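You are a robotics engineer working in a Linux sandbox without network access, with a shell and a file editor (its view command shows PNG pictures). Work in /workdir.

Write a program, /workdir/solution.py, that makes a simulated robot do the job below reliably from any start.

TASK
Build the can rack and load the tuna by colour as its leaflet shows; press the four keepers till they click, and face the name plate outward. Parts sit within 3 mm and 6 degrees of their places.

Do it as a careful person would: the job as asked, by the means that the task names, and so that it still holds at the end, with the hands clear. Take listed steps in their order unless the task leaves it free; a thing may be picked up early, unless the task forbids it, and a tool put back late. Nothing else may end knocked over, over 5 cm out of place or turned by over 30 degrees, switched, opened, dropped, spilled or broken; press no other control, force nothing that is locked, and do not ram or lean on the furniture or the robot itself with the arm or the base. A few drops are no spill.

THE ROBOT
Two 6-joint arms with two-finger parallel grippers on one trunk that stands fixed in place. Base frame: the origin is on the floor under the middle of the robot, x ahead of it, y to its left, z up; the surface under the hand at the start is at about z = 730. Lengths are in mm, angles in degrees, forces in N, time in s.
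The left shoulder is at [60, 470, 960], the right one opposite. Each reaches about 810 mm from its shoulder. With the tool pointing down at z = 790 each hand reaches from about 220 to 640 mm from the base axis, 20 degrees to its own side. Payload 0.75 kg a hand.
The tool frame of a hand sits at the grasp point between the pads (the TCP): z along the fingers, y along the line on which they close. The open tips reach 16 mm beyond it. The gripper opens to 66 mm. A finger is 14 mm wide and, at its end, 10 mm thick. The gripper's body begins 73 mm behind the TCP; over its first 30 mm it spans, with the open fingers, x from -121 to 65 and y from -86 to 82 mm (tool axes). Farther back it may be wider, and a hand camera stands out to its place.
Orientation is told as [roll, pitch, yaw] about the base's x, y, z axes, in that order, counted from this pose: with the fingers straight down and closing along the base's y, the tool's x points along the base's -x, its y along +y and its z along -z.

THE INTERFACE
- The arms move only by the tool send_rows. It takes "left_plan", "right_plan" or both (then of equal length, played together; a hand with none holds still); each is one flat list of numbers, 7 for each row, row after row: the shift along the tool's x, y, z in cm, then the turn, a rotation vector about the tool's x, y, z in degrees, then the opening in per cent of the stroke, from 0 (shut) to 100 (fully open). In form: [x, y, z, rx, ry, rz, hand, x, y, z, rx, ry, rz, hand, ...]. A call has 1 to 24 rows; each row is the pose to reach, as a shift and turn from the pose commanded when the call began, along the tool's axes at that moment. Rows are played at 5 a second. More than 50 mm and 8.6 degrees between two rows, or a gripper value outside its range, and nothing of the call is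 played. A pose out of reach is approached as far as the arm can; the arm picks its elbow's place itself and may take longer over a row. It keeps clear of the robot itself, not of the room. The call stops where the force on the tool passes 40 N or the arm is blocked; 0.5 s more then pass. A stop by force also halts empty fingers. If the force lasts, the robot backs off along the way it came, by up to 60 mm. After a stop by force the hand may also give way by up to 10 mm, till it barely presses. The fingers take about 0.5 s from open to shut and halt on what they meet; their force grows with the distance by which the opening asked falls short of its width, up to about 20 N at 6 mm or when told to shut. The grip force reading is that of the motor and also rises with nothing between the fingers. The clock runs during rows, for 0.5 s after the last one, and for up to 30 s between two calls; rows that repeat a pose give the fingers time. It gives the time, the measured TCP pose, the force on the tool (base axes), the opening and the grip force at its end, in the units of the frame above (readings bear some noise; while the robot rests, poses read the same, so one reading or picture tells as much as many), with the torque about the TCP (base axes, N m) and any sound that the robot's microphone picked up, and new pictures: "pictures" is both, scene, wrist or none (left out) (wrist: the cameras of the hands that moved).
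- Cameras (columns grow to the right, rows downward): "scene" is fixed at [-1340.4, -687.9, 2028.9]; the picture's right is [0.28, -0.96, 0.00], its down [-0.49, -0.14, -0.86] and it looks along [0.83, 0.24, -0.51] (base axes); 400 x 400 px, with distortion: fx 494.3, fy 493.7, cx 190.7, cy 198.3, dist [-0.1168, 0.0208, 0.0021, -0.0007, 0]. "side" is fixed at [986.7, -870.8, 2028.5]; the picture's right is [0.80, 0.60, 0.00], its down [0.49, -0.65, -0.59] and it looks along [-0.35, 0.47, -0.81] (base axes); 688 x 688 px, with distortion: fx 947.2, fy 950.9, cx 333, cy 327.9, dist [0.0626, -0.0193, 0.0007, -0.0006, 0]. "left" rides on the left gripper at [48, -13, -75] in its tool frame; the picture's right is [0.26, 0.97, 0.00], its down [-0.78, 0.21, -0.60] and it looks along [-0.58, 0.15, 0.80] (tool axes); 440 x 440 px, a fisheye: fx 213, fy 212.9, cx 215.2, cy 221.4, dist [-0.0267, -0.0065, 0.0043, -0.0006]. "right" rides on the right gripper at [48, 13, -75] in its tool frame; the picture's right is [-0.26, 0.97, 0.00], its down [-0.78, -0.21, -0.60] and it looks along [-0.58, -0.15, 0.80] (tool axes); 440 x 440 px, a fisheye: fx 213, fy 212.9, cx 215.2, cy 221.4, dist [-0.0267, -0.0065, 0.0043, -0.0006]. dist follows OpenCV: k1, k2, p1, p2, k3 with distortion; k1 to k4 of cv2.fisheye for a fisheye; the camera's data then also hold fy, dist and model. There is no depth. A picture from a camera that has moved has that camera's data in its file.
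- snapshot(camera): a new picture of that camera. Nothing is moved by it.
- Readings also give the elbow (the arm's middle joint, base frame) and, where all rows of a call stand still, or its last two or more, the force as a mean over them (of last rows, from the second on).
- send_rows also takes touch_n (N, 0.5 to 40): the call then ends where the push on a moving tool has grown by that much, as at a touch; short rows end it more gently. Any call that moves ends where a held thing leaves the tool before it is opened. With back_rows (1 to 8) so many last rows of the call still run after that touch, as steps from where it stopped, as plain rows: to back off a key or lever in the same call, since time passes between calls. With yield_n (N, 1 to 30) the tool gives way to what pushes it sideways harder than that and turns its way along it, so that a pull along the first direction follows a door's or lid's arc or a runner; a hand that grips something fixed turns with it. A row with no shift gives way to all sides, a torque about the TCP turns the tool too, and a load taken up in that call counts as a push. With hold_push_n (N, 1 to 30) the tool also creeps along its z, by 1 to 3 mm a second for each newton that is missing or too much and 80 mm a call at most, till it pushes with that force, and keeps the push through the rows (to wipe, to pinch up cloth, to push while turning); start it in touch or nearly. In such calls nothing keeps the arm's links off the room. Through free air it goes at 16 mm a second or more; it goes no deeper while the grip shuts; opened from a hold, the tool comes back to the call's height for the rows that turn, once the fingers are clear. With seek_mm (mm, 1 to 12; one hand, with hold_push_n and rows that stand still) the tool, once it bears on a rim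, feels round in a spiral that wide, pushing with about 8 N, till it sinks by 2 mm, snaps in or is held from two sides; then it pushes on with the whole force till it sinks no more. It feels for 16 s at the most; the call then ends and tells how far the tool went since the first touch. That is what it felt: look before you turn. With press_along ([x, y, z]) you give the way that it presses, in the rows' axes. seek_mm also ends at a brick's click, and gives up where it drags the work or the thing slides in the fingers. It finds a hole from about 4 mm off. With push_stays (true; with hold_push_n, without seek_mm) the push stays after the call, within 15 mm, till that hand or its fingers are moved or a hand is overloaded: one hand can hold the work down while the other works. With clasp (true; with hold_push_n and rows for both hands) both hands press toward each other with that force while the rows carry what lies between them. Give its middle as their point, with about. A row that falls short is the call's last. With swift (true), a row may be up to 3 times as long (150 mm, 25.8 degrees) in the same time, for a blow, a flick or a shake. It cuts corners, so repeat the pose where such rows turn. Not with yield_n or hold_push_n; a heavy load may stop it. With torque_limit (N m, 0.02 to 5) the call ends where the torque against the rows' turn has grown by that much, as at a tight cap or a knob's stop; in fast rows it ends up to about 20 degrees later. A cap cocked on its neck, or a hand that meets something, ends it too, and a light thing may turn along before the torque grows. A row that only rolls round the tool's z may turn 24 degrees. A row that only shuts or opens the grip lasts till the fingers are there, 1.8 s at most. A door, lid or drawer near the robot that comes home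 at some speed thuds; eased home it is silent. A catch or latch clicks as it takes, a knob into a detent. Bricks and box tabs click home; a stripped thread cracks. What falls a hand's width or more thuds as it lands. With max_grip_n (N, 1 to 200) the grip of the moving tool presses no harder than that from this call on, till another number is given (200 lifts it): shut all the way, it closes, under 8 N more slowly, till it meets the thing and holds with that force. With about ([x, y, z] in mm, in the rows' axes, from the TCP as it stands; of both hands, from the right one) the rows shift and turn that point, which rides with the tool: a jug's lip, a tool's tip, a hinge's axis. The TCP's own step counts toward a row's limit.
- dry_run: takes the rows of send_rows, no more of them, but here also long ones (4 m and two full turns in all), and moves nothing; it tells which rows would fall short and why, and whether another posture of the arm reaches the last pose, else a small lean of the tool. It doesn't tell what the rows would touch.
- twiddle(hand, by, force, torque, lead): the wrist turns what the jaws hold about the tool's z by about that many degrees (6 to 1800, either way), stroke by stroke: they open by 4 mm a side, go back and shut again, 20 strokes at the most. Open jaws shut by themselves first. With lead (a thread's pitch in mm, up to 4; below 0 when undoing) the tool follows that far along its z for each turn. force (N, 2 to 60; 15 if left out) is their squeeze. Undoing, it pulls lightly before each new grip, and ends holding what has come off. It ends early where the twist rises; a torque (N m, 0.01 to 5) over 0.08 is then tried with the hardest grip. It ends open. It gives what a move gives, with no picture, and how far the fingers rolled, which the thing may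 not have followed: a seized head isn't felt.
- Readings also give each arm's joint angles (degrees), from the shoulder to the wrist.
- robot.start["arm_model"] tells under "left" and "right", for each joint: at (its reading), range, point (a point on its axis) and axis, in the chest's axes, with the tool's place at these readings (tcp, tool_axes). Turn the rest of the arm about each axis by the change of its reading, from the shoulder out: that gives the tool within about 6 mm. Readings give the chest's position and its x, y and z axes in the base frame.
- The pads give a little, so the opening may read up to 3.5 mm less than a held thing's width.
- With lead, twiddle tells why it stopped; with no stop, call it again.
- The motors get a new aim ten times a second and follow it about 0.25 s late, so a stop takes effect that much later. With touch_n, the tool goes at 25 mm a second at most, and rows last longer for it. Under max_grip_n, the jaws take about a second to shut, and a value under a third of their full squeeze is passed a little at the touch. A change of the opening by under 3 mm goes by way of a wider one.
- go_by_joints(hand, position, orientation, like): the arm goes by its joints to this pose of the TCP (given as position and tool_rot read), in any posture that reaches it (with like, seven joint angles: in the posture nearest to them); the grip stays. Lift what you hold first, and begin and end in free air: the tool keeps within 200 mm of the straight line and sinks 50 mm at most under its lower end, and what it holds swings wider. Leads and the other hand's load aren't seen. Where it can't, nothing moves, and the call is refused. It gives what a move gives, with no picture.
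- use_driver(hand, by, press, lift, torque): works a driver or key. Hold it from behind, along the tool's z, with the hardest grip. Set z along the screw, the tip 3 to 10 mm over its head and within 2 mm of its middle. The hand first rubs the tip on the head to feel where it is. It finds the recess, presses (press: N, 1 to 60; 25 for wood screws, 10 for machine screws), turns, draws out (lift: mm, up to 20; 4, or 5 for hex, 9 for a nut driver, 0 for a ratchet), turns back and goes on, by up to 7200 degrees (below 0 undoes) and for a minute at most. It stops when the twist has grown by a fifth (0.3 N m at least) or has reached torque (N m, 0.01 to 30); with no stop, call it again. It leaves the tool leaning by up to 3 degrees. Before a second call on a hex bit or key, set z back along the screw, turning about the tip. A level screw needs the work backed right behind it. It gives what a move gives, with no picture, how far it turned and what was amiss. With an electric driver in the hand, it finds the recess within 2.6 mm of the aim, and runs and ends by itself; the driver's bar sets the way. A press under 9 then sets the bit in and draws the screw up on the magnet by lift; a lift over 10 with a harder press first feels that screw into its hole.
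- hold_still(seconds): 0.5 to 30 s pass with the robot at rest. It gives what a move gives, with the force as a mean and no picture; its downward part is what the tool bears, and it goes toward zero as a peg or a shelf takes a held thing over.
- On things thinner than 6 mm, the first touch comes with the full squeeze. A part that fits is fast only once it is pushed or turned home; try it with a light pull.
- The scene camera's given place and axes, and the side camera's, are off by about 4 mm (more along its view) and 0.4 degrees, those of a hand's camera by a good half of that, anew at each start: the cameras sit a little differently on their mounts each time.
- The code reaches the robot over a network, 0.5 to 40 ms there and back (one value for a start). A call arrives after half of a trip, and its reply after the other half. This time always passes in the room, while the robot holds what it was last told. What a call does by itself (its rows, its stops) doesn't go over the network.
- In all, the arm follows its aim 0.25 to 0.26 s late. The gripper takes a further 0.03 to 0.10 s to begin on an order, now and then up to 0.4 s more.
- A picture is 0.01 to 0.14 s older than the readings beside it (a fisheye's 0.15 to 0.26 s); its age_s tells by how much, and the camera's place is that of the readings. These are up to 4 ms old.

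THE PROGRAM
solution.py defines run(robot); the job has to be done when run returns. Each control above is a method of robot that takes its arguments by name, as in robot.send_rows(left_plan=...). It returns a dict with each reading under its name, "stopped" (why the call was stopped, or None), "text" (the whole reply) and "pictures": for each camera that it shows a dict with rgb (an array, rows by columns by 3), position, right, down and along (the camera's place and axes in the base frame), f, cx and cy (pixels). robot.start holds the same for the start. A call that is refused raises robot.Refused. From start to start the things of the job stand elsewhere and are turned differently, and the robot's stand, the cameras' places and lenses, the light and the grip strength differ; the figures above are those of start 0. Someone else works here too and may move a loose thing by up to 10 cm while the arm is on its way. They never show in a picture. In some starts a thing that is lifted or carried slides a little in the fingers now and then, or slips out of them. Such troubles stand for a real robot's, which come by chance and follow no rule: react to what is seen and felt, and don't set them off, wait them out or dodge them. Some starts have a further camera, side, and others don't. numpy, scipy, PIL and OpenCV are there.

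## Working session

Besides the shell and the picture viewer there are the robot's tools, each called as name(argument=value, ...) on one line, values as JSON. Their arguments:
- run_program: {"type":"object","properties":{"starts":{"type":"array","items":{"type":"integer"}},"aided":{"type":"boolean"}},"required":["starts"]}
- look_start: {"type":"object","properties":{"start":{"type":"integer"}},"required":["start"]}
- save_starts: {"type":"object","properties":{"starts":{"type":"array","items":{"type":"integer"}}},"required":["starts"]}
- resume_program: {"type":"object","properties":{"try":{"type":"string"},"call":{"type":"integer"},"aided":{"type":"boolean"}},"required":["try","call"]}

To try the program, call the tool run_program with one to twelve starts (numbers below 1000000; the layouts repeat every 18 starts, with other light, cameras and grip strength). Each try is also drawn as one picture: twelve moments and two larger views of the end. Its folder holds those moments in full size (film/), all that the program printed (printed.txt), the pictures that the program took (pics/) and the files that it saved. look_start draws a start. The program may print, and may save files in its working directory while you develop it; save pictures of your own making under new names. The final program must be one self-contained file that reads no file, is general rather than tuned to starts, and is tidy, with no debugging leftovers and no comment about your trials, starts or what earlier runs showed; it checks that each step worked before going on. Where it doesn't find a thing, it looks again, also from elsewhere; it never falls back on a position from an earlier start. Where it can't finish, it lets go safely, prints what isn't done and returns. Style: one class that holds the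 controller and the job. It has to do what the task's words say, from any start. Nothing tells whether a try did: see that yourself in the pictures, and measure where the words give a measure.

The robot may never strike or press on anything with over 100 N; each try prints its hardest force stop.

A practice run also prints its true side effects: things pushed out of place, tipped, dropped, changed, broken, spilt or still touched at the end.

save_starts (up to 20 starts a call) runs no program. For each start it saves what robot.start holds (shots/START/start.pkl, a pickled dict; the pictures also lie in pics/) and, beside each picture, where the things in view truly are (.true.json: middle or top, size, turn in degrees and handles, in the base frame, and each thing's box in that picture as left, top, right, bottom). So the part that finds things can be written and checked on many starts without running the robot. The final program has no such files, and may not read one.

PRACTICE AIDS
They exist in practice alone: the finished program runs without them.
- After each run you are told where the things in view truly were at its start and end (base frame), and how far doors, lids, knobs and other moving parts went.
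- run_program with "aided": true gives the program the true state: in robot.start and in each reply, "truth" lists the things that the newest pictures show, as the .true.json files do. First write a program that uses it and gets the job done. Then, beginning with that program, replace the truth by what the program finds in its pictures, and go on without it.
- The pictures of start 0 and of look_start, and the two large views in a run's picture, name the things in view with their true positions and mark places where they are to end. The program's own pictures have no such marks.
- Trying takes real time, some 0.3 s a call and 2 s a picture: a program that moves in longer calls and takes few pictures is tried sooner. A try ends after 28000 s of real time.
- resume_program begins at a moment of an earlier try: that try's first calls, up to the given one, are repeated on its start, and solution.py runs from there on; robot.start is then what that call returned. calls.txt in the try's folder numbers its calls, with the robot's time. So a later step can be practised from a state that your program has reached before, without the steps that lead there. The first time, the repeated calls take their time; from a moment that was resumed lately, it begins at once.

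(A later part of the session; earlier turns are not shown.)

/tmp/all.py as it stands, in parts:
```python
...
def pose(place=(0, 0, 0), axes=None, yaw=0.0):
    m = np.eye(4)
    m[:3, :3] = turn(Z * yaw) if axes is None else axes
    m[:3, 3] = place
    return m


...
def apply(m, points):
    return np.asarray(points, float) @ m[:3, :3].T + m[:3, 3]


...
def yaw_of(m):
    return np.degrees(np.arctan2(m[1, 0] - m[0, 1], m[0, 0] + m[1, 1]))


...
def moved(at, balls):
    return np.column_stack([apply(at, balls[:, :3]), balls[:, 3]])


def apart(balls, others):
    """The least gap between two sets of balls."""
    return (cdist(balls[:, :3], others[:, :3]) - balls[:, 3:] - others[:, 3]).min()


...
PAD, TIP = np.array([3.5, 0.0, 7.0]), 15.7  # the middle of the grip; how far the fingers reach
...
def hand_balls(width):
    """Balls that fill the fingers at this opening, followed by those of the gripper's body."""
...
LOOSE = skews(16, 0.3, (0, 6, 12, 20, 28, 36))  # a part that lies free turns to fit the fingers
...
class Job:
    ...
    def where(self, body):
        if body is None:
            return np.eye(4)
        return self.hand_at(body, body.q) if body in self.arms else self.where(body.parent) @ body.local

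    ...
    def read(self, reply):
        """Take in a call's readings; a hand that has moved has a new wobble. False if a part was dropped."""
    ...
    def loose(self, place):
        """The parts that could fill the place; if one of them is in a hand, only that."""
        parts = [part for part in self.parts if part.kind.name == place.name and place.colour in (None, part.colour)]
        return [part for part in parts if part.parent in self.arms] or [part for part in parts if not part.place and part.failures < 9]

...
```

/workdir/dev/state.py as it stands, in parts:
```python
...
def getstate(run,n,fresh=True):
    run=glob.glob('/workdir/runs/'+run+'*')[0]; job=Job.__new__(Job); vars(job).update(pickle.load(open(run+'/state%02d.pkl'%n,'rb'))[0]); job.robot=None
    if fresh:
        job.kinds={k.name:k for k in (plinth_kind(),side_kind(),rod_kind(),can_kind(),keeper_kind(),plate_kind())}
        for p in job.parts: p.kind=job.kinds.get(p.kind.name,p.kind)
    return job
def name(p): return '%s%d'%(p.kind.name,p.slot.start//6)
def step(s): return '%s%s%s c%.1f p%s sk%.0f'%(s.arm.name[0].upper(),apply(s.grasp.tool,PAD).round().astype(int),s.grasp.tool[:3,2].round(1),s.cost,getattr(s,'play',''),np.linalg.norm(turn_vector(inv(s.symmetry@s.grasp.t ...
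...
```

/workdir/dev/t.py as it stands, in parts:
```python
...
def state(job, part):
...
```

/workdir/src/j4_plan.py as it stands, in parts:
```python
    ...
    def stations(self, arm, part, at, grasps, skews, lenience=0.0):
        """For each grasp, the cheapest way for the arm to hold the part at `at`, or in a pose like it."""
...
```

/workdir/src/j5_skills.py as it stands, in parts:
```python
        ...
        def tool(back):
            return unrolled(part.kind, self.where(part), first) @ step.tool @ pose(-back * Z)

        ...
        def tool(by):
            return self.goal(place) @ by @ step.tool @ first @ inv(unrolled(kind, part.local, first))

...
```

```bash
cd /workdir && cat > dev/u9.py <<'E'
exec(open('/workdir/dev/state.py').read())
for r,n in (('015_start130',6),('015_start130',9),('016_start148',6)):
    job=getstate(r,n); print(r,n,[(name(p),job.where(p)[:3,3].round().tolist(),round(yaw_of(job.where(p))),job.where(p)[2,:3].round(1).tolist()) for p in job.loose(job.places[9])], job.where(job.mat)[:3,3].round())
job=getstate('015_start130',9); part=job.loose(job.places[9])[0]
for len_ in (0,3):
  for arm in job.arms:
    for s in job.stations(arm,part,job.where(part),part.kind.grasps,LOOSE,len_): print(len_,step(s))
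E
OMP_NUM_THREADS=1 python dev/u9.py; python dev/lg.py 015_start130 | cut -c1-300; python dev/lg.py 016_start148 266 315 | grep -v check | cut -c1-170
```

```text
015_start130 6 [('keeper14', [713.0, -372.0, 754.0], -99, [-0.0, 0.0, 1.0]), ('keeper16', [686.0, -454.0, 750.0], -83, [-0.0, -0.0, 1.0]), ('keeper18', [548.0, -501.0, 739.0], -120, [0.0, 0.0, 1.0]), ('keeper19', [442.0, -463.0, 752.0], 18, [-0.0, -0.1, -1.0]), ('keeper20', [732.0, -370.0, 739.0], 79, [-0.0, 1.0, 0.0]), ('keeper21', [614.0, -274.0, 754.0], 72, [-0.0, -0.0, 1.0])] [543. -53. 742.]
015_start130 9 [('keeper19', [442.0, -463.0, 751.0], 91, [-0.0, -0.0, -1.0]), ('keeper20', [733.0, -370.0, 739.0], 78, [-0.0, 1.0, 0.0])] [543. -54. 742.]
016_start148 6 [('keeper14', [613.0, -275.0, 753.0], -109, [0.0, 0.0, 1.0]), ('keeper15', [732.0, -372.0, 739.0], 83, [0.0, 1.0, 0.0]), ('keeper17', [547.0, -502.0, 740.0], -121, [0.0, 0.0, 1.0]), ('keeper18', [684.0, -454.0, 751.0], 93, [-0.0, 0.0, 1.0])] [542. -54. 742.]
0 R[ 0  8 -9][0. 0. 1.] c7.0 p6.0 sk8
0 R[ 0  8 -9][0. 0. 1.] c2.9 p22.0 sk0
0 R[ 0  8 -9][ 0.  -0.3  1. ] c2.9 p22.0 sk0
0 R[ 0  8 -9][ 0.  -0.3  1. ] c3.2 p22.0 sk0
0 R[ 0  9 -9][ 0.  -0.5  0.9] c3.1 p22.0 sk0
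0 R[ 0  9 -9][ 0.  -0.5  0.9] c3.3 p22.0 sk0
0 R[ 0 10 -8][ 0.  -0.7  0.7] c3.3 p22.0 sk0
3 R[ 0  8 -9][0. 0. 1.] c6.9 p6.0 sk0
3 R[ 0  8 -9][0. 0. 1.] c2.9 p22.0 sk0
3 R[ 0  8 -9][ 0.  -0.3  1. ] c2.9 p22.0 sk0
3 R[ 0  8 -9][ 0.  -0.3  1. ] c3.2 p22.0 sk0
3 R[ 0  9 -9][ 0.  -0.5  0.9] c3.1 p22.0 sk0
3 R[ 0  9 -9][ 0.  -0.5  0.9] c3.3 p22.0 sk0
3 R[ 0 10 -8][ 0.  -0.7  0.7] c3.3 p22.0 sk0
tart130 ooooooo 19:0sid PHTsss 68:1sid PTs 88:2rod PLOSElIPHTs 132:3rod PTsssmsTmmssssHTs 219:4rod PTsmsmmsmsm 252:5rod PTmmss 277:6ke IPcgIIPHTsmsm*s 331:7ke PT*s 350:8ke IPHTs*s 392:9ke IIIPlgIPcgIPgIININIooooNIIPcgIoooooooooooooooINIooooooooooooooooooooooooooIoooooooooooIooooooooooNINIoooooooo
266/100 judge R ke27 OK
266/100 fill #8ke
266/100 plan -> [R(0 10 -8) c4.6 p22.0, L(0 0 3) c3.7 p16, L(0 0 3) c1.0 p22.0] [8s cpu]
266/100 inspect ke15
268/101 forget ke15
268/101 disc ke -> [ke28] (734 -371 737)0.80
268/101 plan -> [R(0 10 -8) c5.8 p6.0, L(0 0 3) c3.7 p16, L(0 0 3) c1.0 p22.0] [8s cpu]
268/101 pick R(0 10 -8) c5.8 p6.0
276/104 grab ke28 R(0 10 -8) c5.8 p6.0 -> True width 20.8
278/105 plan -> [R(0 10 -11) c0 p, L(0 0 3) c3.7 p16, L(0 0 3) c1.0 p22.0]
278/105 hand_over ke28 L(0 0 3) c3.7 p16
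290/109 grab ke28 L(0 0 3) c3.7 p16 -> False width 40.4
291/109 plan -> [R(-0 11 -11) c0 p, L(0 0 3) c3.5 p16, L(0 0 3) c1.3 p22.0]
291/109 hand_over ke28 L(0 0 3) c3.5 p16
301/113 grab ke28 L(0 0 3) c3.5 p16 -> True width 19.6
305/114 plan -> [L(-1 -0 3) c0 p, L(-1 -0 3) c-0.8 p22.0]
305/114 put ke28 #8ke L(-1 -0 3) c-0.8 p22.0
310/116 !! send_rows None ['heard: snap']
310/116 seat L [2] -> True left (-0.1 -0.6 -1.1)F(1 -1 6) push 3
315/118 judge L ke28 OK
315/118 fill #9ke
315/118 plan -> [R(0 0 3) c6.8 p6.0, R(0 0 3) c0.9 p22.0]
315/118 inspect ke18
```

```bash
cd /workdir && cat > dev/u9.py <<'E'
exec(open('/workdir/dev/state.py').read())
job=getstate('015_start130',9); part=job.loose(job.places[9])[1]; K=part.kind; R=job.arms[1]
S=job.stations(R,part,job.where(part),K.grasps,LOOSE,3); print([step(s) for s in S])
for given in [g for g in K.grasps if g.width==22 and g.tool[1,1]+g.tool[0,1]>0][::1]:
    held=moved(given.tool,np.vstack([hand_balls(round(given.width+play)) for play in (0,12)])); out=[]
    for taken in K.grasps:
        taking=np.vstack([moved(pose(-back*Z),hand_balls(round(taken.width+play))) for back,play in ((0,0),(0,16),(20,16))])
        for g in K.symmetries@taken.tool:
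            wide=np.linalg.norm((given.tool-g)[:3]@(0,0,-200,1))
            if wide>220: out.append((round(apart(held,moved(g,taking)),1),apply(g,PAD).round().tolist(),g[:3,2].round(1).tolist(),taken.width))
    out.sort(key=lambda o:-o[0]); print(apply(given.tool,PAD).round(),given.tool[:3,2].round(1),out[:2],[o for o in out if o[3]==18.4][:1])
E
OMP_NUM_THREADS=1 python dev/u9.py | cut -c1-330
```

```text
['R[ 0 10 -8][ 0.  -0.7  0.7] c4.0 p10.0 sk0']
[ 0.  8. -7.] [0.  1.  0.3] [(np.float64(4.0), [0.0, 0.0, 3.0], [0.0, 0.0, -1.0], 18.4), (np.float64(4.0), [0.0, 0.0, 3.0], [0.0, 0.0, -1.0], 18.4)] [(np.float64(4.0), [0.0, 0.0, 3.0], [0.0, 0.0, -1.0], 18.4)]
[ 0.  8. -7.] [0.  0.9 0.5] [(np.float64(3.4), [0.0, 0.0, 3.0], [-0.3, 0.0, -1.0], 18.4), (np.float64(3.4), [0.0, 0.0, 3.0], [0.3, -0.0, -1.0], 18.4)] [(np.float64(3.4), [0.0, 0.0, 3.0], [-0.3, 0.0, -1.0], 18.4)]
[ 0.  6. -8.] [0.  0.7 0.7] [(np.float64(4.4), [0.0, 0.0, 3.0], [0.0, 0.0, -1.0], 18.4), (np.float64(4.4), [0.0, 0.0, 3.0], [0.0, 0.0, -1.0], 18.4)] [(np.float64(4.4), [0.0, 0.0, 3.0], [0.0, 0.0, -1.0], 18.4)]
[ 0.  8. -9.] [0. 0. 1.] [(np.float64(4.0), [0.0, 0.0, 3.0], [0.0, 0.0, -1.0], 18.4), (np.float64(4.0), [0.0, 0.0, 3.0], [0.0, 0.0, -1.0], 18.4)] [(np.float64(4.0), [0.0, 0.0, 3.0], [0.0, 0.0, -1.0], 18.4)]
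[ 0.  8. -9.] [ 0.  -0.3  1. ] [(np.float64(3.7), [0.0, 0.0, 3.0], [0.0, 0.0, -1.0], 18.4), (np.float64(3.7), [0.0, 0.0, 3.0], [0.0, 0.0, -1.0], 18.4)] [(np.float64(3.7), [0.0, 0.0, 3.0], [0.0, 0.0, -1.0], 18.4)]
[ 0.  9. -9.] [ 0.  -0.5  0.9] [(np.float64(3.9), [0.0, 0.0, 3.0], [0.0, 0.0, -1.0], 18.4), (np.float64(3.9), [0.0, 0.0, 3.0], [0.0, 0.0, -1.0], 18.4)] [(np.float64(3.9), [0.0, 0.0, 3.0], [0.0, 0.0, -1.0], 18.4)]
[ 0. 10. -8.] [ 0.  -0.7  0.7] [(np.float64(4.4), [0.0, 0.0, 3.0], [0.0, 0.0, -1.0], 18.4), (np.float64(4.4), [0.0, 0.0, 3.0], [0.0, 0.0, -1.0], 18.4)] [(np.float64(4.4), [0.0, 0.0, 3.0], [0.0, 0.0, -1.0], 18.4)]
```

```bash
cd /workdir; wc -l src/*; ls runs | tail
```

```text
    91 src/a_geom.py
   128 src/b_shapes.py
   322 src/c_view.py
    94 src/d_arm.py
    71 src/e_hand.py
   240 src/f_parts.py
   178 src/j1_belief.py
   159 src/j2_drive.py
   172 src/j3_find.py
   131 src/j4_plan.py
   219 src/j5_skills.py
   104 src/j6_job.py
  1909 total
016_start147
016_start148
016_start150
016_start152
016_start154
016_start156
016_start157
016_start158
016_start159
016_start161
```

```bash
cd /workdir; cat src/f_parts.py; cat src/j4_plan.py
```

```text
# ---------------------------------------------------------------- the parts of the kit

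MAT = 12.0
GROOVE, SLOT = 12.0, 12.0  # depths
PANEL = (56, 6, 32)
LOW, HIGH = 42.0, 87.0  # a side's steps
HALF_TURNS = [np.eye(4), pose(yaw=180)]


def skews(outward=0, rate=0.0, others=(0,), drops=(0,)):
    """Ways to depart from a pose, as rows: degrees away from the shoulder, about the tool's x and z, mm higher up, the cost."""
    signed = sorted({*others, *np.negative(others)})
    slants = [(a, 0, 0) for a in range(2, outward + 1, 2)] + [(0, b, c) for b in signed for c in signed]
    return np.array([(*slant, drop, rate * np.linalg.norm(slant) + 0.7 * drop) for slant in slants for drop in drops])


LOOSE = skews(16, 0.3, (0, 6, 12, 20, 28, 36))  # a part that lies free turns to fit the fingers


def new_kind(name, shape, rests, **facts):
    """A sort of part. `rests` are its ways to lie, as a turn and the height of its origin; the first is on its stand."""
    kind = Record(
        name=name, shape=shape, rests=[pose(Z * height, turn(by)) for by, height in rests], count=1, stand=None,
        symmetries=[np.eye(4)], rolls=False, weight=0.15, centre=np.zeros(3), grasps=[],
        least=60,  # pixels of edge that a picture has to show
        match=0.45, sure=0.55,  # the merit of a fit where the part is expected, and anywhere
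        paint=0.6, doubt=(2.0, 1.5),  # the share in its colour; how unsure its height and tilt are at first
        label=None, colours={}, twins=[np.eye(4)],  # colours with the way that they face; poses with the same outline
        lift=32.0, entry=12.0, push=2.0,  # how high it clears its stand and its place; how deep it sinks in, and how hard
        long=None, ends=0 * X,  # the corner of its foot that goes in first; its ends
        taking=skews(16, 0.6), setting=skews())  # how far aslant it may be taken off its stand and set into its place
    vars(kind).update(facts)
    kind.symmetries = np.array(kind.symmetries)
    rim = np.unique(np.vstack([shape.corners, shape.edges[::5, 0]]).round(), axis=0)
    kind.balls = np.column_stack([rim, np.zeros(len(rim))])[distinct(rim, 9, 90)]
    return kind


def add_grasps(kind, points, closing, approach, leans, width, short=0.0, dip=0.0, cost=0.0):
    """Grips on the points, or so far short of them, leaning about the closing axis, as far as the hand fits.

    The hand is sent `dip` deeper than that, so that the tips touch the ground beside a thin part.
    """
    for point, lean, flip in itertools.product(points, leans, (1, -1)):
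        along = turn(closing * lean) @ approach
        axes = np.array([np.cross(flip * closing, along), flip * closing, along]).T
        tool = pose(point - axes @ (PAD + short * Z), axes)
        if room(moved(tool, hand_balls(width + 3)), [(kind.shape, np.eye(4))]) > 0:
            kind.grasps.append(Record(number=len(kind.grasps), tool=tool, width=width, dip=dip, cost=cost))


def rolls(step):
    return [pose(axes=turn(Y * roll)) @ pose(yaw=yaw) for roll in range(0, 360, step) for yaw in (0, 180)]


def plinth_kind():
    """Origin in the middle of its top; x points away from the name slot."""
    shape = add_block(new_shape('red'), (-94, -128, -20), (94, 128, 0))
    add_outline(shape, -94, 94, -128, 128, 1)
    add_outline(shape, -87.3, -82.2, -60.5, 60.5, -1)
    for y in (-112, 112):
        add_outline(shape, -74.35, 82.35, y - 7.5, y + 7.5, -1)
    return new_kind('plinth', shape, [(0 * Z, 20)], doubt=(0.5, 0.15), least=200, match=0.28, twins=HALF_TURNS)


def mat_kind():
    shape, rim = add_block(new_shape('green'), (-168, -408, -MAT), (168, 408, 0)), new_shape('')
    add_outline(shape, -168, 168, -408, 408, 1, 8)
    for side in (-1, 1):
        add_block(rim, (168 * side - 4, -412, -MAT), (168 * side + 4, 412, 0))
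        add_block(rim, (-172, 408 * side - 4, -MAT), (172, 408 * side + 4, 0))
    return new_kind('mat', shape, [], rim=rim, spots=np.mgrid[-150:151:15, -390:391:15, :1].reshape(3, -1).T)


def furniture():
    """The table, and the robot's own platform with the bases of its arms."""
    shape = add_block(new_shape(''), (150, -900, TABLE - 60), (1200, 900, TABLE))
    for y in (-470, 470):
        add_block(shape, (-40, y - 85, 840), (145, y + 85, 1010))
    return add_block(shape, (-240, -612, 768), (187, 612, 852))


def surroundings():
    """The pale table round the mat, and the leaflet that leans back behind it, in the mat's frame."""
    shape = new_shape('white')
    for x0, y0, x1, y1 in ((-400, -700, 500, -408), (-400, -408, -168, 408), (168, -408, 500, 408)):
        add_block(shape, (x0, y0, -MAT - 1), (x1, y1, -MAT))
    return add_solid(shape, [(x, y, z) for x, z in ((200, -MAT), (355, 260), (400, 260), (400, -MAT)) for y in (-185, 250)])


def side_kind():
    """Origin in the middle of its foot; x points to the high step."""
    shape, profile = new_shape('white'), [(-78, 0)]
    for hole, top in ((-39, LOW), (39, HIGH)):
        add_block(shape, (hole - 39, -6, 0), (hole + 39, 6, top - 12))
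        for a, b in ((-39, -29.5), (-18.5, 18.5), (29.5, 39)):
            add_block(shape, (hole + a, -6, top - 12), (hole + b, 6, top))
        add_circle(shape, np.array([hole, 0, top]), Z, 2.8, 12, 'hole')
        notch = ((-6.65, 0), (-5.5, 3), (-5.5, 12), (5.5, 12), (5.5, 3), (6.65, 0))
        profile += [(hole - 39, top), *((hole + n + x, top - z) for n in (-24, 24) for x, z in notch), (hole + 39, top)]
    points = np.array([(x, 0, z) for x, z in profile + [(78, 0)]], float)
    normals = unit(np.cross(np.roll(points, -1, 0) - points, Y))
    for a, b, before, normal in zip(points, np.roll(points, -1, 0), np.roll(normals, 1, 0), normals):
        for face in (-Y, Y):
            add_line(shape, a + 6 * face, b + 6 * face, normal, face)
        if np.cross(before, normal)[1] > 0.7:
            add_line(shape, a - 6 * Y, a + 6 * Y, before, normal)
    kind = new_kind('side', shape, [(0 * Z, 4), (X * 90, 6), (X * -90, 6)], count=2, weight=0.8, long=78 * X, ends=78 * X, push=4.0, entry=GROOVE, taking=skews(16, 2.5),
                    centre=np.array([13.6, 0, 36]), stand=add_block(new_shape(''), (-52, -20, -4), (52, 20, 13)))
    add_grasps(kind, [(x, 0, z) for x, z in ((-63, 20), (-39, 30), (-12, 27), (14, 42), (14, 60), (39, 70), (62, 58))],
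               Y, -Z, range(-75, 76, 15), 12)
    for face in (Y, -Y):
        add_grasps(kind, [(-39, 0, LOW / 2)], Z, face, range(-45, 46, 15), LOW, 5.0)
    return kind


def rod_kind():
    shape = new_shape('black')
    add_drum(shape, -120, 120, 5)
    for y in range(-100, 101, 50):
        add_drum(shape, y - 3.5, y + 3.5, 8.7)
        add_tube(shape, y - 3.5, y + 3.5, 8.7, 4)
        for end in (-Y, Y):
            add_circle(shape, y * Y + 3.5 * end, end, 8.7, 24, 'rim')
    kind = new_kind('rod', shape, [(0 * Z, 17), (0 * Z, 8.7)], count=4, weight=0.6, ends=112 * Y, push=0.5, setting=skews(drops=(0, 5)), rolls=True, symmetries=rolls(5),
                    stand=add_block(new_shape(''), (-25, -110, -17), (25, 110, -12)))
    add_grasps(kind, [25 * Y, 75 * Y], X, -Z, range(-60, 61, 20), 10)
    add_grasps(kind, [30 * Y], X, -Z, (-39, -34), 10, 4.0, cost=3.0)
    return kind


def keeper_kind():
    """Origin under the middle of its bar, where it bears on the side."""
    shape = new_shape('dark')
    add_box(shape, (-34, -6, 0), (34, 6, 11))
    add_box(shape, (-11, 6.2, -12), (11, 9.2, 11))
    add_box(shape, (-11, -9.2, -12), (11, -6.2, 11))
    drop_seams(shape)
    kind = new_kind('keeper', shape, [(0 * Z, 12), (X * 90, 9.2), (X * 180, 11)], count=4, doubt=(4.0, 6.0), paint=0.65, match=0.36, push=3.0,
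                    symmetries=HALF_TURNS)
    add_grasps(kind, [3 * Z], Y, -Z, range(0, 76, 15), 18.4)
    add_grasps(kind, [(4, 0, 4)], Y, -Z, (45, 53, 61), 18.4, 4.0, cost=1.5)
    add_grasps(kind, [(8, 0, 5.5)], Y, -Z, (61, 69), 18.4, 3.5, cost=2.5)
    add_grasps(kind, [(11, 0, 7)], Y, -Z, (60, 65), 18.4, 4.0, cost=4.5)
    add_grasps(kind, [-6 * Z], Y, Z, range(0, 61, 15), 18.4)
    add_grasps(kind, [(25, 0, 5.5)], Y, -Z, range(-15, 106, 15), 12, 2.5)
    add_grasps(kind, [(25, 0, 4)], Y, Z, range(-60, 16, 15), 12, 4.0)
    add_grasps(kind, [(25, 0, 5.5)], Z, -X, range(-90, 91, 15), 11, 3.0)
    add_grasps(kind, [(0, 7.7, -7)], X, Z, range(-135, 136, 15), 22, cost=1.0)
    add_grasps(kind, [(0, 7.7, -6)], X, Z, range(-135, 136, 15), 22, 3.0, cost=1.5)
    tips = [pose(11 * Z, turn(by) @ DOWN) @ pose(yaw=yaw) @ pose((-PAD[0], 0, -TIP)) for yaw in (0, 90)
            for by in itertools.product((-30, -15, 0, 15, 30), (0, 15, 30), [0])]
    kind.presses = [Record(number=-1, tool=tool, width=0, cost=0.0) for tool in tips]
    return kind


def plate_kind():
    """Origin in the middle of its foot; the name faces along -x."""
    shape = new_shape('white')
    add_box(shape, (-1.5, -60, 0), (1.5, 60, 36))
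    panel = np.array([(-1.5, -PANEL[0], PANEL[1]), (-1.5, -PANEL[0], PANEL[2]), (-1.5, PANEL[0], PANEL[2]), (-1.5, PANEL[0], PANEL[1])])
    for a, b in zip(panel, np.roll(panel, -1, axis=0)):
        add_line(shape, a, b, -X, -X, unit(np.cross(X, b - a)))
    label = np.array([[(1.5 * face, y, z), face * X] for face in (-1, 1)
                      for y in (-53, -50, -47, -44, 44, 47, 50, 53) for z in range(10, 30, 3)])
    kind = new_kind('plate', shape, [(0 * Z, 4), (Y * 90, 1.5), (Y * -90, 1.5)], centre=18 * Z, label=label, colours={'blue': -X, 'white': X}, twins=HALF_TURNS, paint=0.3, long=60 * Y, ends=60 * Y, entry=SLOT,
                    stand=add_block(new_shape(''), (-14, -35, -4), (14, 35, 10)))
    add_grasps(kind, [(0, y, 26) for y in (-48, -25, 0, 25, 48)], X, -Z, range(-75, 76, 15), 3)
    for face in (X, -X):
        add_grasps(kind, [(0, y, 18) for y in (-30, 30)], Z, face, range(-30, 31, 15), 36, 9.0, 2.5)
    return kind


def can_kind():
    shape = new_shape('colour')
    add_drum(shape, -16.5, 16.5, 32.5)
    add_tube(shape, -11.5, 11.5, 31.8, 8)
    for end in (-Y, Y):
        add_circle(shape, 11.5 * end, end, 31.8, 64, 'band')
    label = np.array([[31.8 * out + y * Y, out] for out in (turn(Y * a) @ X for a in range(0, 360, 6)) for y in (-9, -3, 3, 9)])
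    kind = new_kind('can', shape, [(0 * Z, 36.7), (0 * Z, 32.5), (X * 90, 16.5)], count=8, colours=dict.fromkeys(HUES, 0 * X), sure=0.75, setting=skews(8, 0.6), label=label, weight=1.0, lift=45.0, entry=22.0, push=0.5, rolls=True,
                    symmetries=rolls(15), stand=add_block(new_shape(''), (-36, -31, -37), (36, 31, -22)))
    add_grasps(kind, [11 * Z, 17 * Z, 23 * Z], Y, -Z, [0], 33)
    add_grasps(kind, [27 * Z], Y, -Z, [0], 33, cost=2.0)
    add_grasps(kind, [(0, 10, 18)], X, -Y, range(-30, 31, 15), 59.5, cost=15.0)
    return kind


def leaflet():
    """The places to fill, step by step, in the plinth's frame."""
    places = [('side', None, (4, y, -GROOVE)) for y in (-112, 112)]
    steps = ((43, HIGH - GROOVE), (-35, LOW - GROOVE))
    places += [('rod', None, (x + notch, 0, z - 7)) for x, z in steps for notch in (24, -24)]
    places += [('keeper', None, (x, y, z)) for x, z in steps for y in (112, -112)]
    places += [('plate', None, (-84.3, 0, -SLOT))]
    for (x, z), colours in zip(steps, (('blue', 'yellow'), ('red', 'green'))):
        places += [('can', colours[y < 0], (x, y, z - 7 + 28.8)) for y in (25, 75, -25, -75)]
    places = [Record(number=number, name=name, colour=colour, local=pose(at), base=None, part=None, unlatched=False) for number, (name, colour, at) in enumerate(places)]
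    for place in places:
        if place.name == 'keeper':
            place.base = places[int(place.local[1, 3] > 0)]
    return places


def twist(kind, grip, tools):
    """What it costs that the weight of a part, gripped so, turns it between the fingers at these tool poses."""
    torque = np.cross(apply(inv(grip), kind.centre) - PAD, tools[..., 2, :3])
    return kind.weight * np.abs(torque[..., 1]) / 25 + np.linalg.norm(torque, axis=-1) / 50


def unrolled(kind, at, like):
    """The pose `at`, for a round part rolled about its axis to be most like the other."""
    return at @ pose(axes=turn(Y * turn_vector(inv(at) @ like)[1])) if kind.rolls else at


def squared(held, grip):
    """A part's pose in the tool's frame once the shutting fingers have centred it and laid its faces to theirs."""
    closing, point = held[:3, :3] @ grip[:3, 1], apply(held @ grip, PAD)
    flat = pose(point * (1, 0, 1), turn(np.degrees(np.cross(closing, Y))))
    return flat @ pose(-point) @ held


def seating(kind, attempt):
    """Steps from over a place into it, in its frame. A long foot goes in by one corner and slides home."""
    aside = 0.8 * (attempt > 1) * turn(Z * 137 * attempt) @ X
    if kind.long is None:
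        return [pose(aside + (kind.entry + 4) * Z), pose(aside)]
    corner = kind.long * (-1) ** attempt
    along = unit(corner)
    tilt = turn(np.cross(Z, along) * np.degrees(4 / np.linalg.norm(corner)))
    stages = ((-3, 4, tilt), (-3, -4, tilt), (2, -4.5, tilt), (1.5, -5.5, None), (0, -kind.entry, None))
    return [pose(corner + aside + slide * along + (kind.entry + height) * Z, axes) @ pose(-corner) for slide, height, axes in stages]


def misfit(kind, at):
    """The shift and the turn by which a part at this pose, in its place's frame, is off."""
    nearest = max(at @ kind.symmetries, key=np.trace)
    return at[:3, 3], turn_vector(unrolled(kind, nearest, np.eye(4)))

    # ------------------------------------------------------------ choosing grasps

    def stations(self, arm, part, at, grasps, skews, lenience=0.0):
        """For each grasp, the cheapest way for the arm to hold the part at `at`, or in a pose like it."""
        kind, things = part.kind, self.things(part)
        exact = at @ kind.symmetries @ np.array([grasp.tool for grasp in grasps])[:, None]
        outward = unit(np.cross(Z, np.einsum('...ji,...j', exact[..., :3, :3], exact[..., :3, 3] - arm.shoulder)))
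        slants = turns(outward[:, :, None] * skews[:, :1] + skews[:, 1:3] @ (X, Z))
        slants[..., :3, 3] = -0.12 * np.abs(skews[:, 1:2]) * Z
        tools = exact[:, :, None] @ pose(PAD) @ slants @ pose(-PAD)
        tools[..., 2, 3] += skews[:, 3]
        qs = self.joints(arm, np.stack([tools, tools @ pose(-45 * Z), pose(kind.lift * Z) @ tools], axis=-3))
        costs = strain(qs, lenience + np.array([0, 2, 2])).max(axis=-1) + 0.002 * np.abs(qs[..., 0, :] - arm.q).max(axis=-1)
        costs += skews[:, 4] + 1 + tools[..., 2, 2]
        costs[(tools[..., 2, 2] > -0.15) | (np.ptp(qs, axis=-2).max(axis=-1) > 40)] = np.inf
        costs += [grasp.cost + twist(kind, grasp.tool, tool) for grasp, tool in zip(grasps, tools)]
        found = []
        for grasp, tool, q, cost in sorted(zip(grasps, tools, qs, costs), key=lambda entry: entry[3].min()):
            best = Record(cost=min([option.cost for option in found], default=np.inf) + 9, grasp=None)
            for k in zip(*np.unravel_index(np.argsort(cost, axis=None)[:60], cost.shape)):
                if cost[k] + 1.2 >= best.cost:
                    break
                play, space, balls = self.fit_hand(arm, q[k], grasp.width, things)
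                spare = play - 0.2 * np.linalg.norm(skews[k[1], :3])
                if space > 0.5 - lenience / 2 and spare > 2:
                    total = cost[k] + 4 / (max(space, 0) + 1) + 6 / spare + max(0, 8 - apart(balls, self.clutter())) / 2
                    if total < best.cost:
                        best = Record(cost=total, arm=arm, part=part, grasp=grasp, symmetry=kind.symmetries[k[0]], play=play,
                                      tool=inv(at) @ tool[k], drop=skews[k[1], 3])
            found += [best] if best.grasp else []
        return found

    def fit_hand(self, arm, stops, width, things):
        """How much wider than the width the hand can be opened at these postures; the room that is left; the hand's balls."""
        balls = self.balls(arm, stops[0], width + 6)
        if (space := room(balls, things, 12)) < -1:
            return 6, space, balls
        for play in np.minimum((22, 15, 10, 6), OPEN - width):
            balls = np.vstack([self.balls(arm, stop, width + play) for stop in (*stops, stops[:2].mean(axis=0))])
            if (space := room(balls, things, 12)) > 3:
                break
        return play, space, balls

    def meeting(self, kind, giver, given, taken, things):
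        """The cheapest way to pass a part from the giver's grasp to the other hand's in the air; or None."""
        taker, grips = self.other(giver), kind.symmetries @ taken.tool
        lines = (given.tool - grips)[:, :3] @ (0, 0, -200, 1) * giver.side
        wide = np.linalg.norm(lines, axis=1)
        if wide.max() < 220:
            return None
        level = turns(unit(np.cross(lines, Y)) * np.degrees(np.arccos(unit(lines)[:, 1:2].clip(-1, 1))))
        ats = turns(np.outer(range(0, 360, 30), Y))[:, None] @ level
        ats[..., :3, 3] = (min(self.where(self.plinth)[0, 3] - 70, 470), 0, 950) - (ats @ grips @ (*PAD, 1))[..., :3]
        costs, qs = np.where(wide < 220, np.inf, (400 - wide) / 150), []
        for arm, tools, grasp in ((giver, ats @ given.tool, given), (taker, ats @ grips, taken)):
            near, far = self.joints(arm, np.array([tools, tools @ pose(-55 * Z)]))
            costs = costs + (strain(near) + strain(far)) / 2 + twist(kind, grasp.tool, tools)
            costs[np.abs(near - far).max(axis=-1) > 35] = np.inf
            qs.append(near)
        costs += 0.002 * np.abs(qs[0] - giver.q).max(axis=-1)
        held, best = moved(given.tool, np.vstack([hand_balls(round(given.width + play)) for play in (0, 12)])), Record(cost=np.inf)
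        taking = np.vstack([moved(pose(-back * Z), hand_balls(round(taken.width + play))) for back, play in ((0, 0), (0, 16), (20, 16))])
        for n in np.argsort(costs.min(axis=0)):
            k = costs[:, n].argmin(), n
            if costs[k] + 2.4 >= best.cost:
                break
            space = apart(held, moved(grips[n], taking))
            cost = costs[k] + 2 + 12 / (space + 1) if space > 4 else np.inf
            if cost < best.cost:
                balls = [self.balls(giver, qs[0][k], OPEN), self.balls(taker, qs[1][k], OPEN), moved(ats[k], kind.balls)]
                if room(np.vstack(balls), things) > 20:
                    best = Record(cost=cost, arm=taker, grasp=taken, symmetry=kind.symmetries[n], play=16, tool=grips[n], at=ats[k])
        return best if best.cost < np.inf else None

    def as_held(self, part):
        return Record(number=-1, tool=inv(part.local), width=part.width, cost=0.0)

    def plan(self, parts, place):
        """A chain of steps that takes one of the parts to the place: the hold, passes, the setting down. Or None."""
        return self.cheapest(parts, self.goal(place), 0.0) or self.cheapest(parts, self.goal(place), 3.0)

    def cheapest(self, parts, goal, lenience):
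        part, kind = parts[0], parts[0].kind
        ends = [end for arm in self.arms for end in self.stations(arm, part, goal, kind.grasps, kind.setting, lenience)]
        if part.parent in self.arms:
            starts = [Record(cost=0.0, arm=part.parent, part=part, grasp=self.as_held(part))]
            for end in self.stations(part.parent, part, goal, [starts[0].grasp], kind.setting, 3.0):
                end.cost += 4 * part.refused - 2
                ends.append(end)
        else:
            stood = [fixture.parent for fixture in self.fixtures]
            starts = [start for part in parts for arm in self.arms for start in
                      self.stations(arm, part, self.where(part), kind.grasps, kind.taking if part in stood else LOOSE, lenience)]
            for start in starts:
                tried = start.part.tried.count((start.arm.name, start.grasp.number))
                start.cost += 3 * (tried + start.part.failures + 1 - start.part.share)
        return self.search(part, starts, ends) if starts and ends else None

    def search(self, part, starts, ends):
        """Best-first search for the cheapest chain from a start to an end. A pass is worked out when its turn comes."""
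        kind, things, order = part.kind, self.things(), itertools.count()
        endings, reached, queue = {(end.arm.name, id(end.grasp)): end for end in ends}, set(), []

        def enqueue(chain, arm, grasp, pending):
            ending = endings.get((arm.name, id(grasp)), Record(cost=np.inf))
            hope = min(ending.cost, *(end.cost + PASS * (1 + (end.arm is arm)) for end in ends))
            heapq.heappush(queue, (sum(step.cost for step in chain) + PASS * pending + hope, next(order), chain, arm, grasp, pending))

        for start in starts:
            enqueue([start], start.arm, start.grasp, False)
        while queue:
            _, _, chain, arm, grasp, pending = heapq.heappop(queue)
            key = arm and (arm.name, id(grasp))
            if key is None:
                return chain
            if key in reached:
                continue
            if pending:
                step = self.meeting(kind, chain[-1].arm, chain[-1].grasp, grasp, things)
                if step:
                    step.cost += grasp.cost + 3 * part.tried.count((arm.name, grasp.number))
                    enqueue([*chain, step], arm, grasp, False)
                continue
            reached.add(key)
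            if key in endings:
                whole = [*chain, endings[key]]
                heapq.heappush(queue, (sum(step.cost for step in whole), next(order), whole, None, None, False))
            for taken in kind.grasps if len(chain) < 4 else ():
                enqueue(chain, self.other(arm), taken, True)
        return None
```

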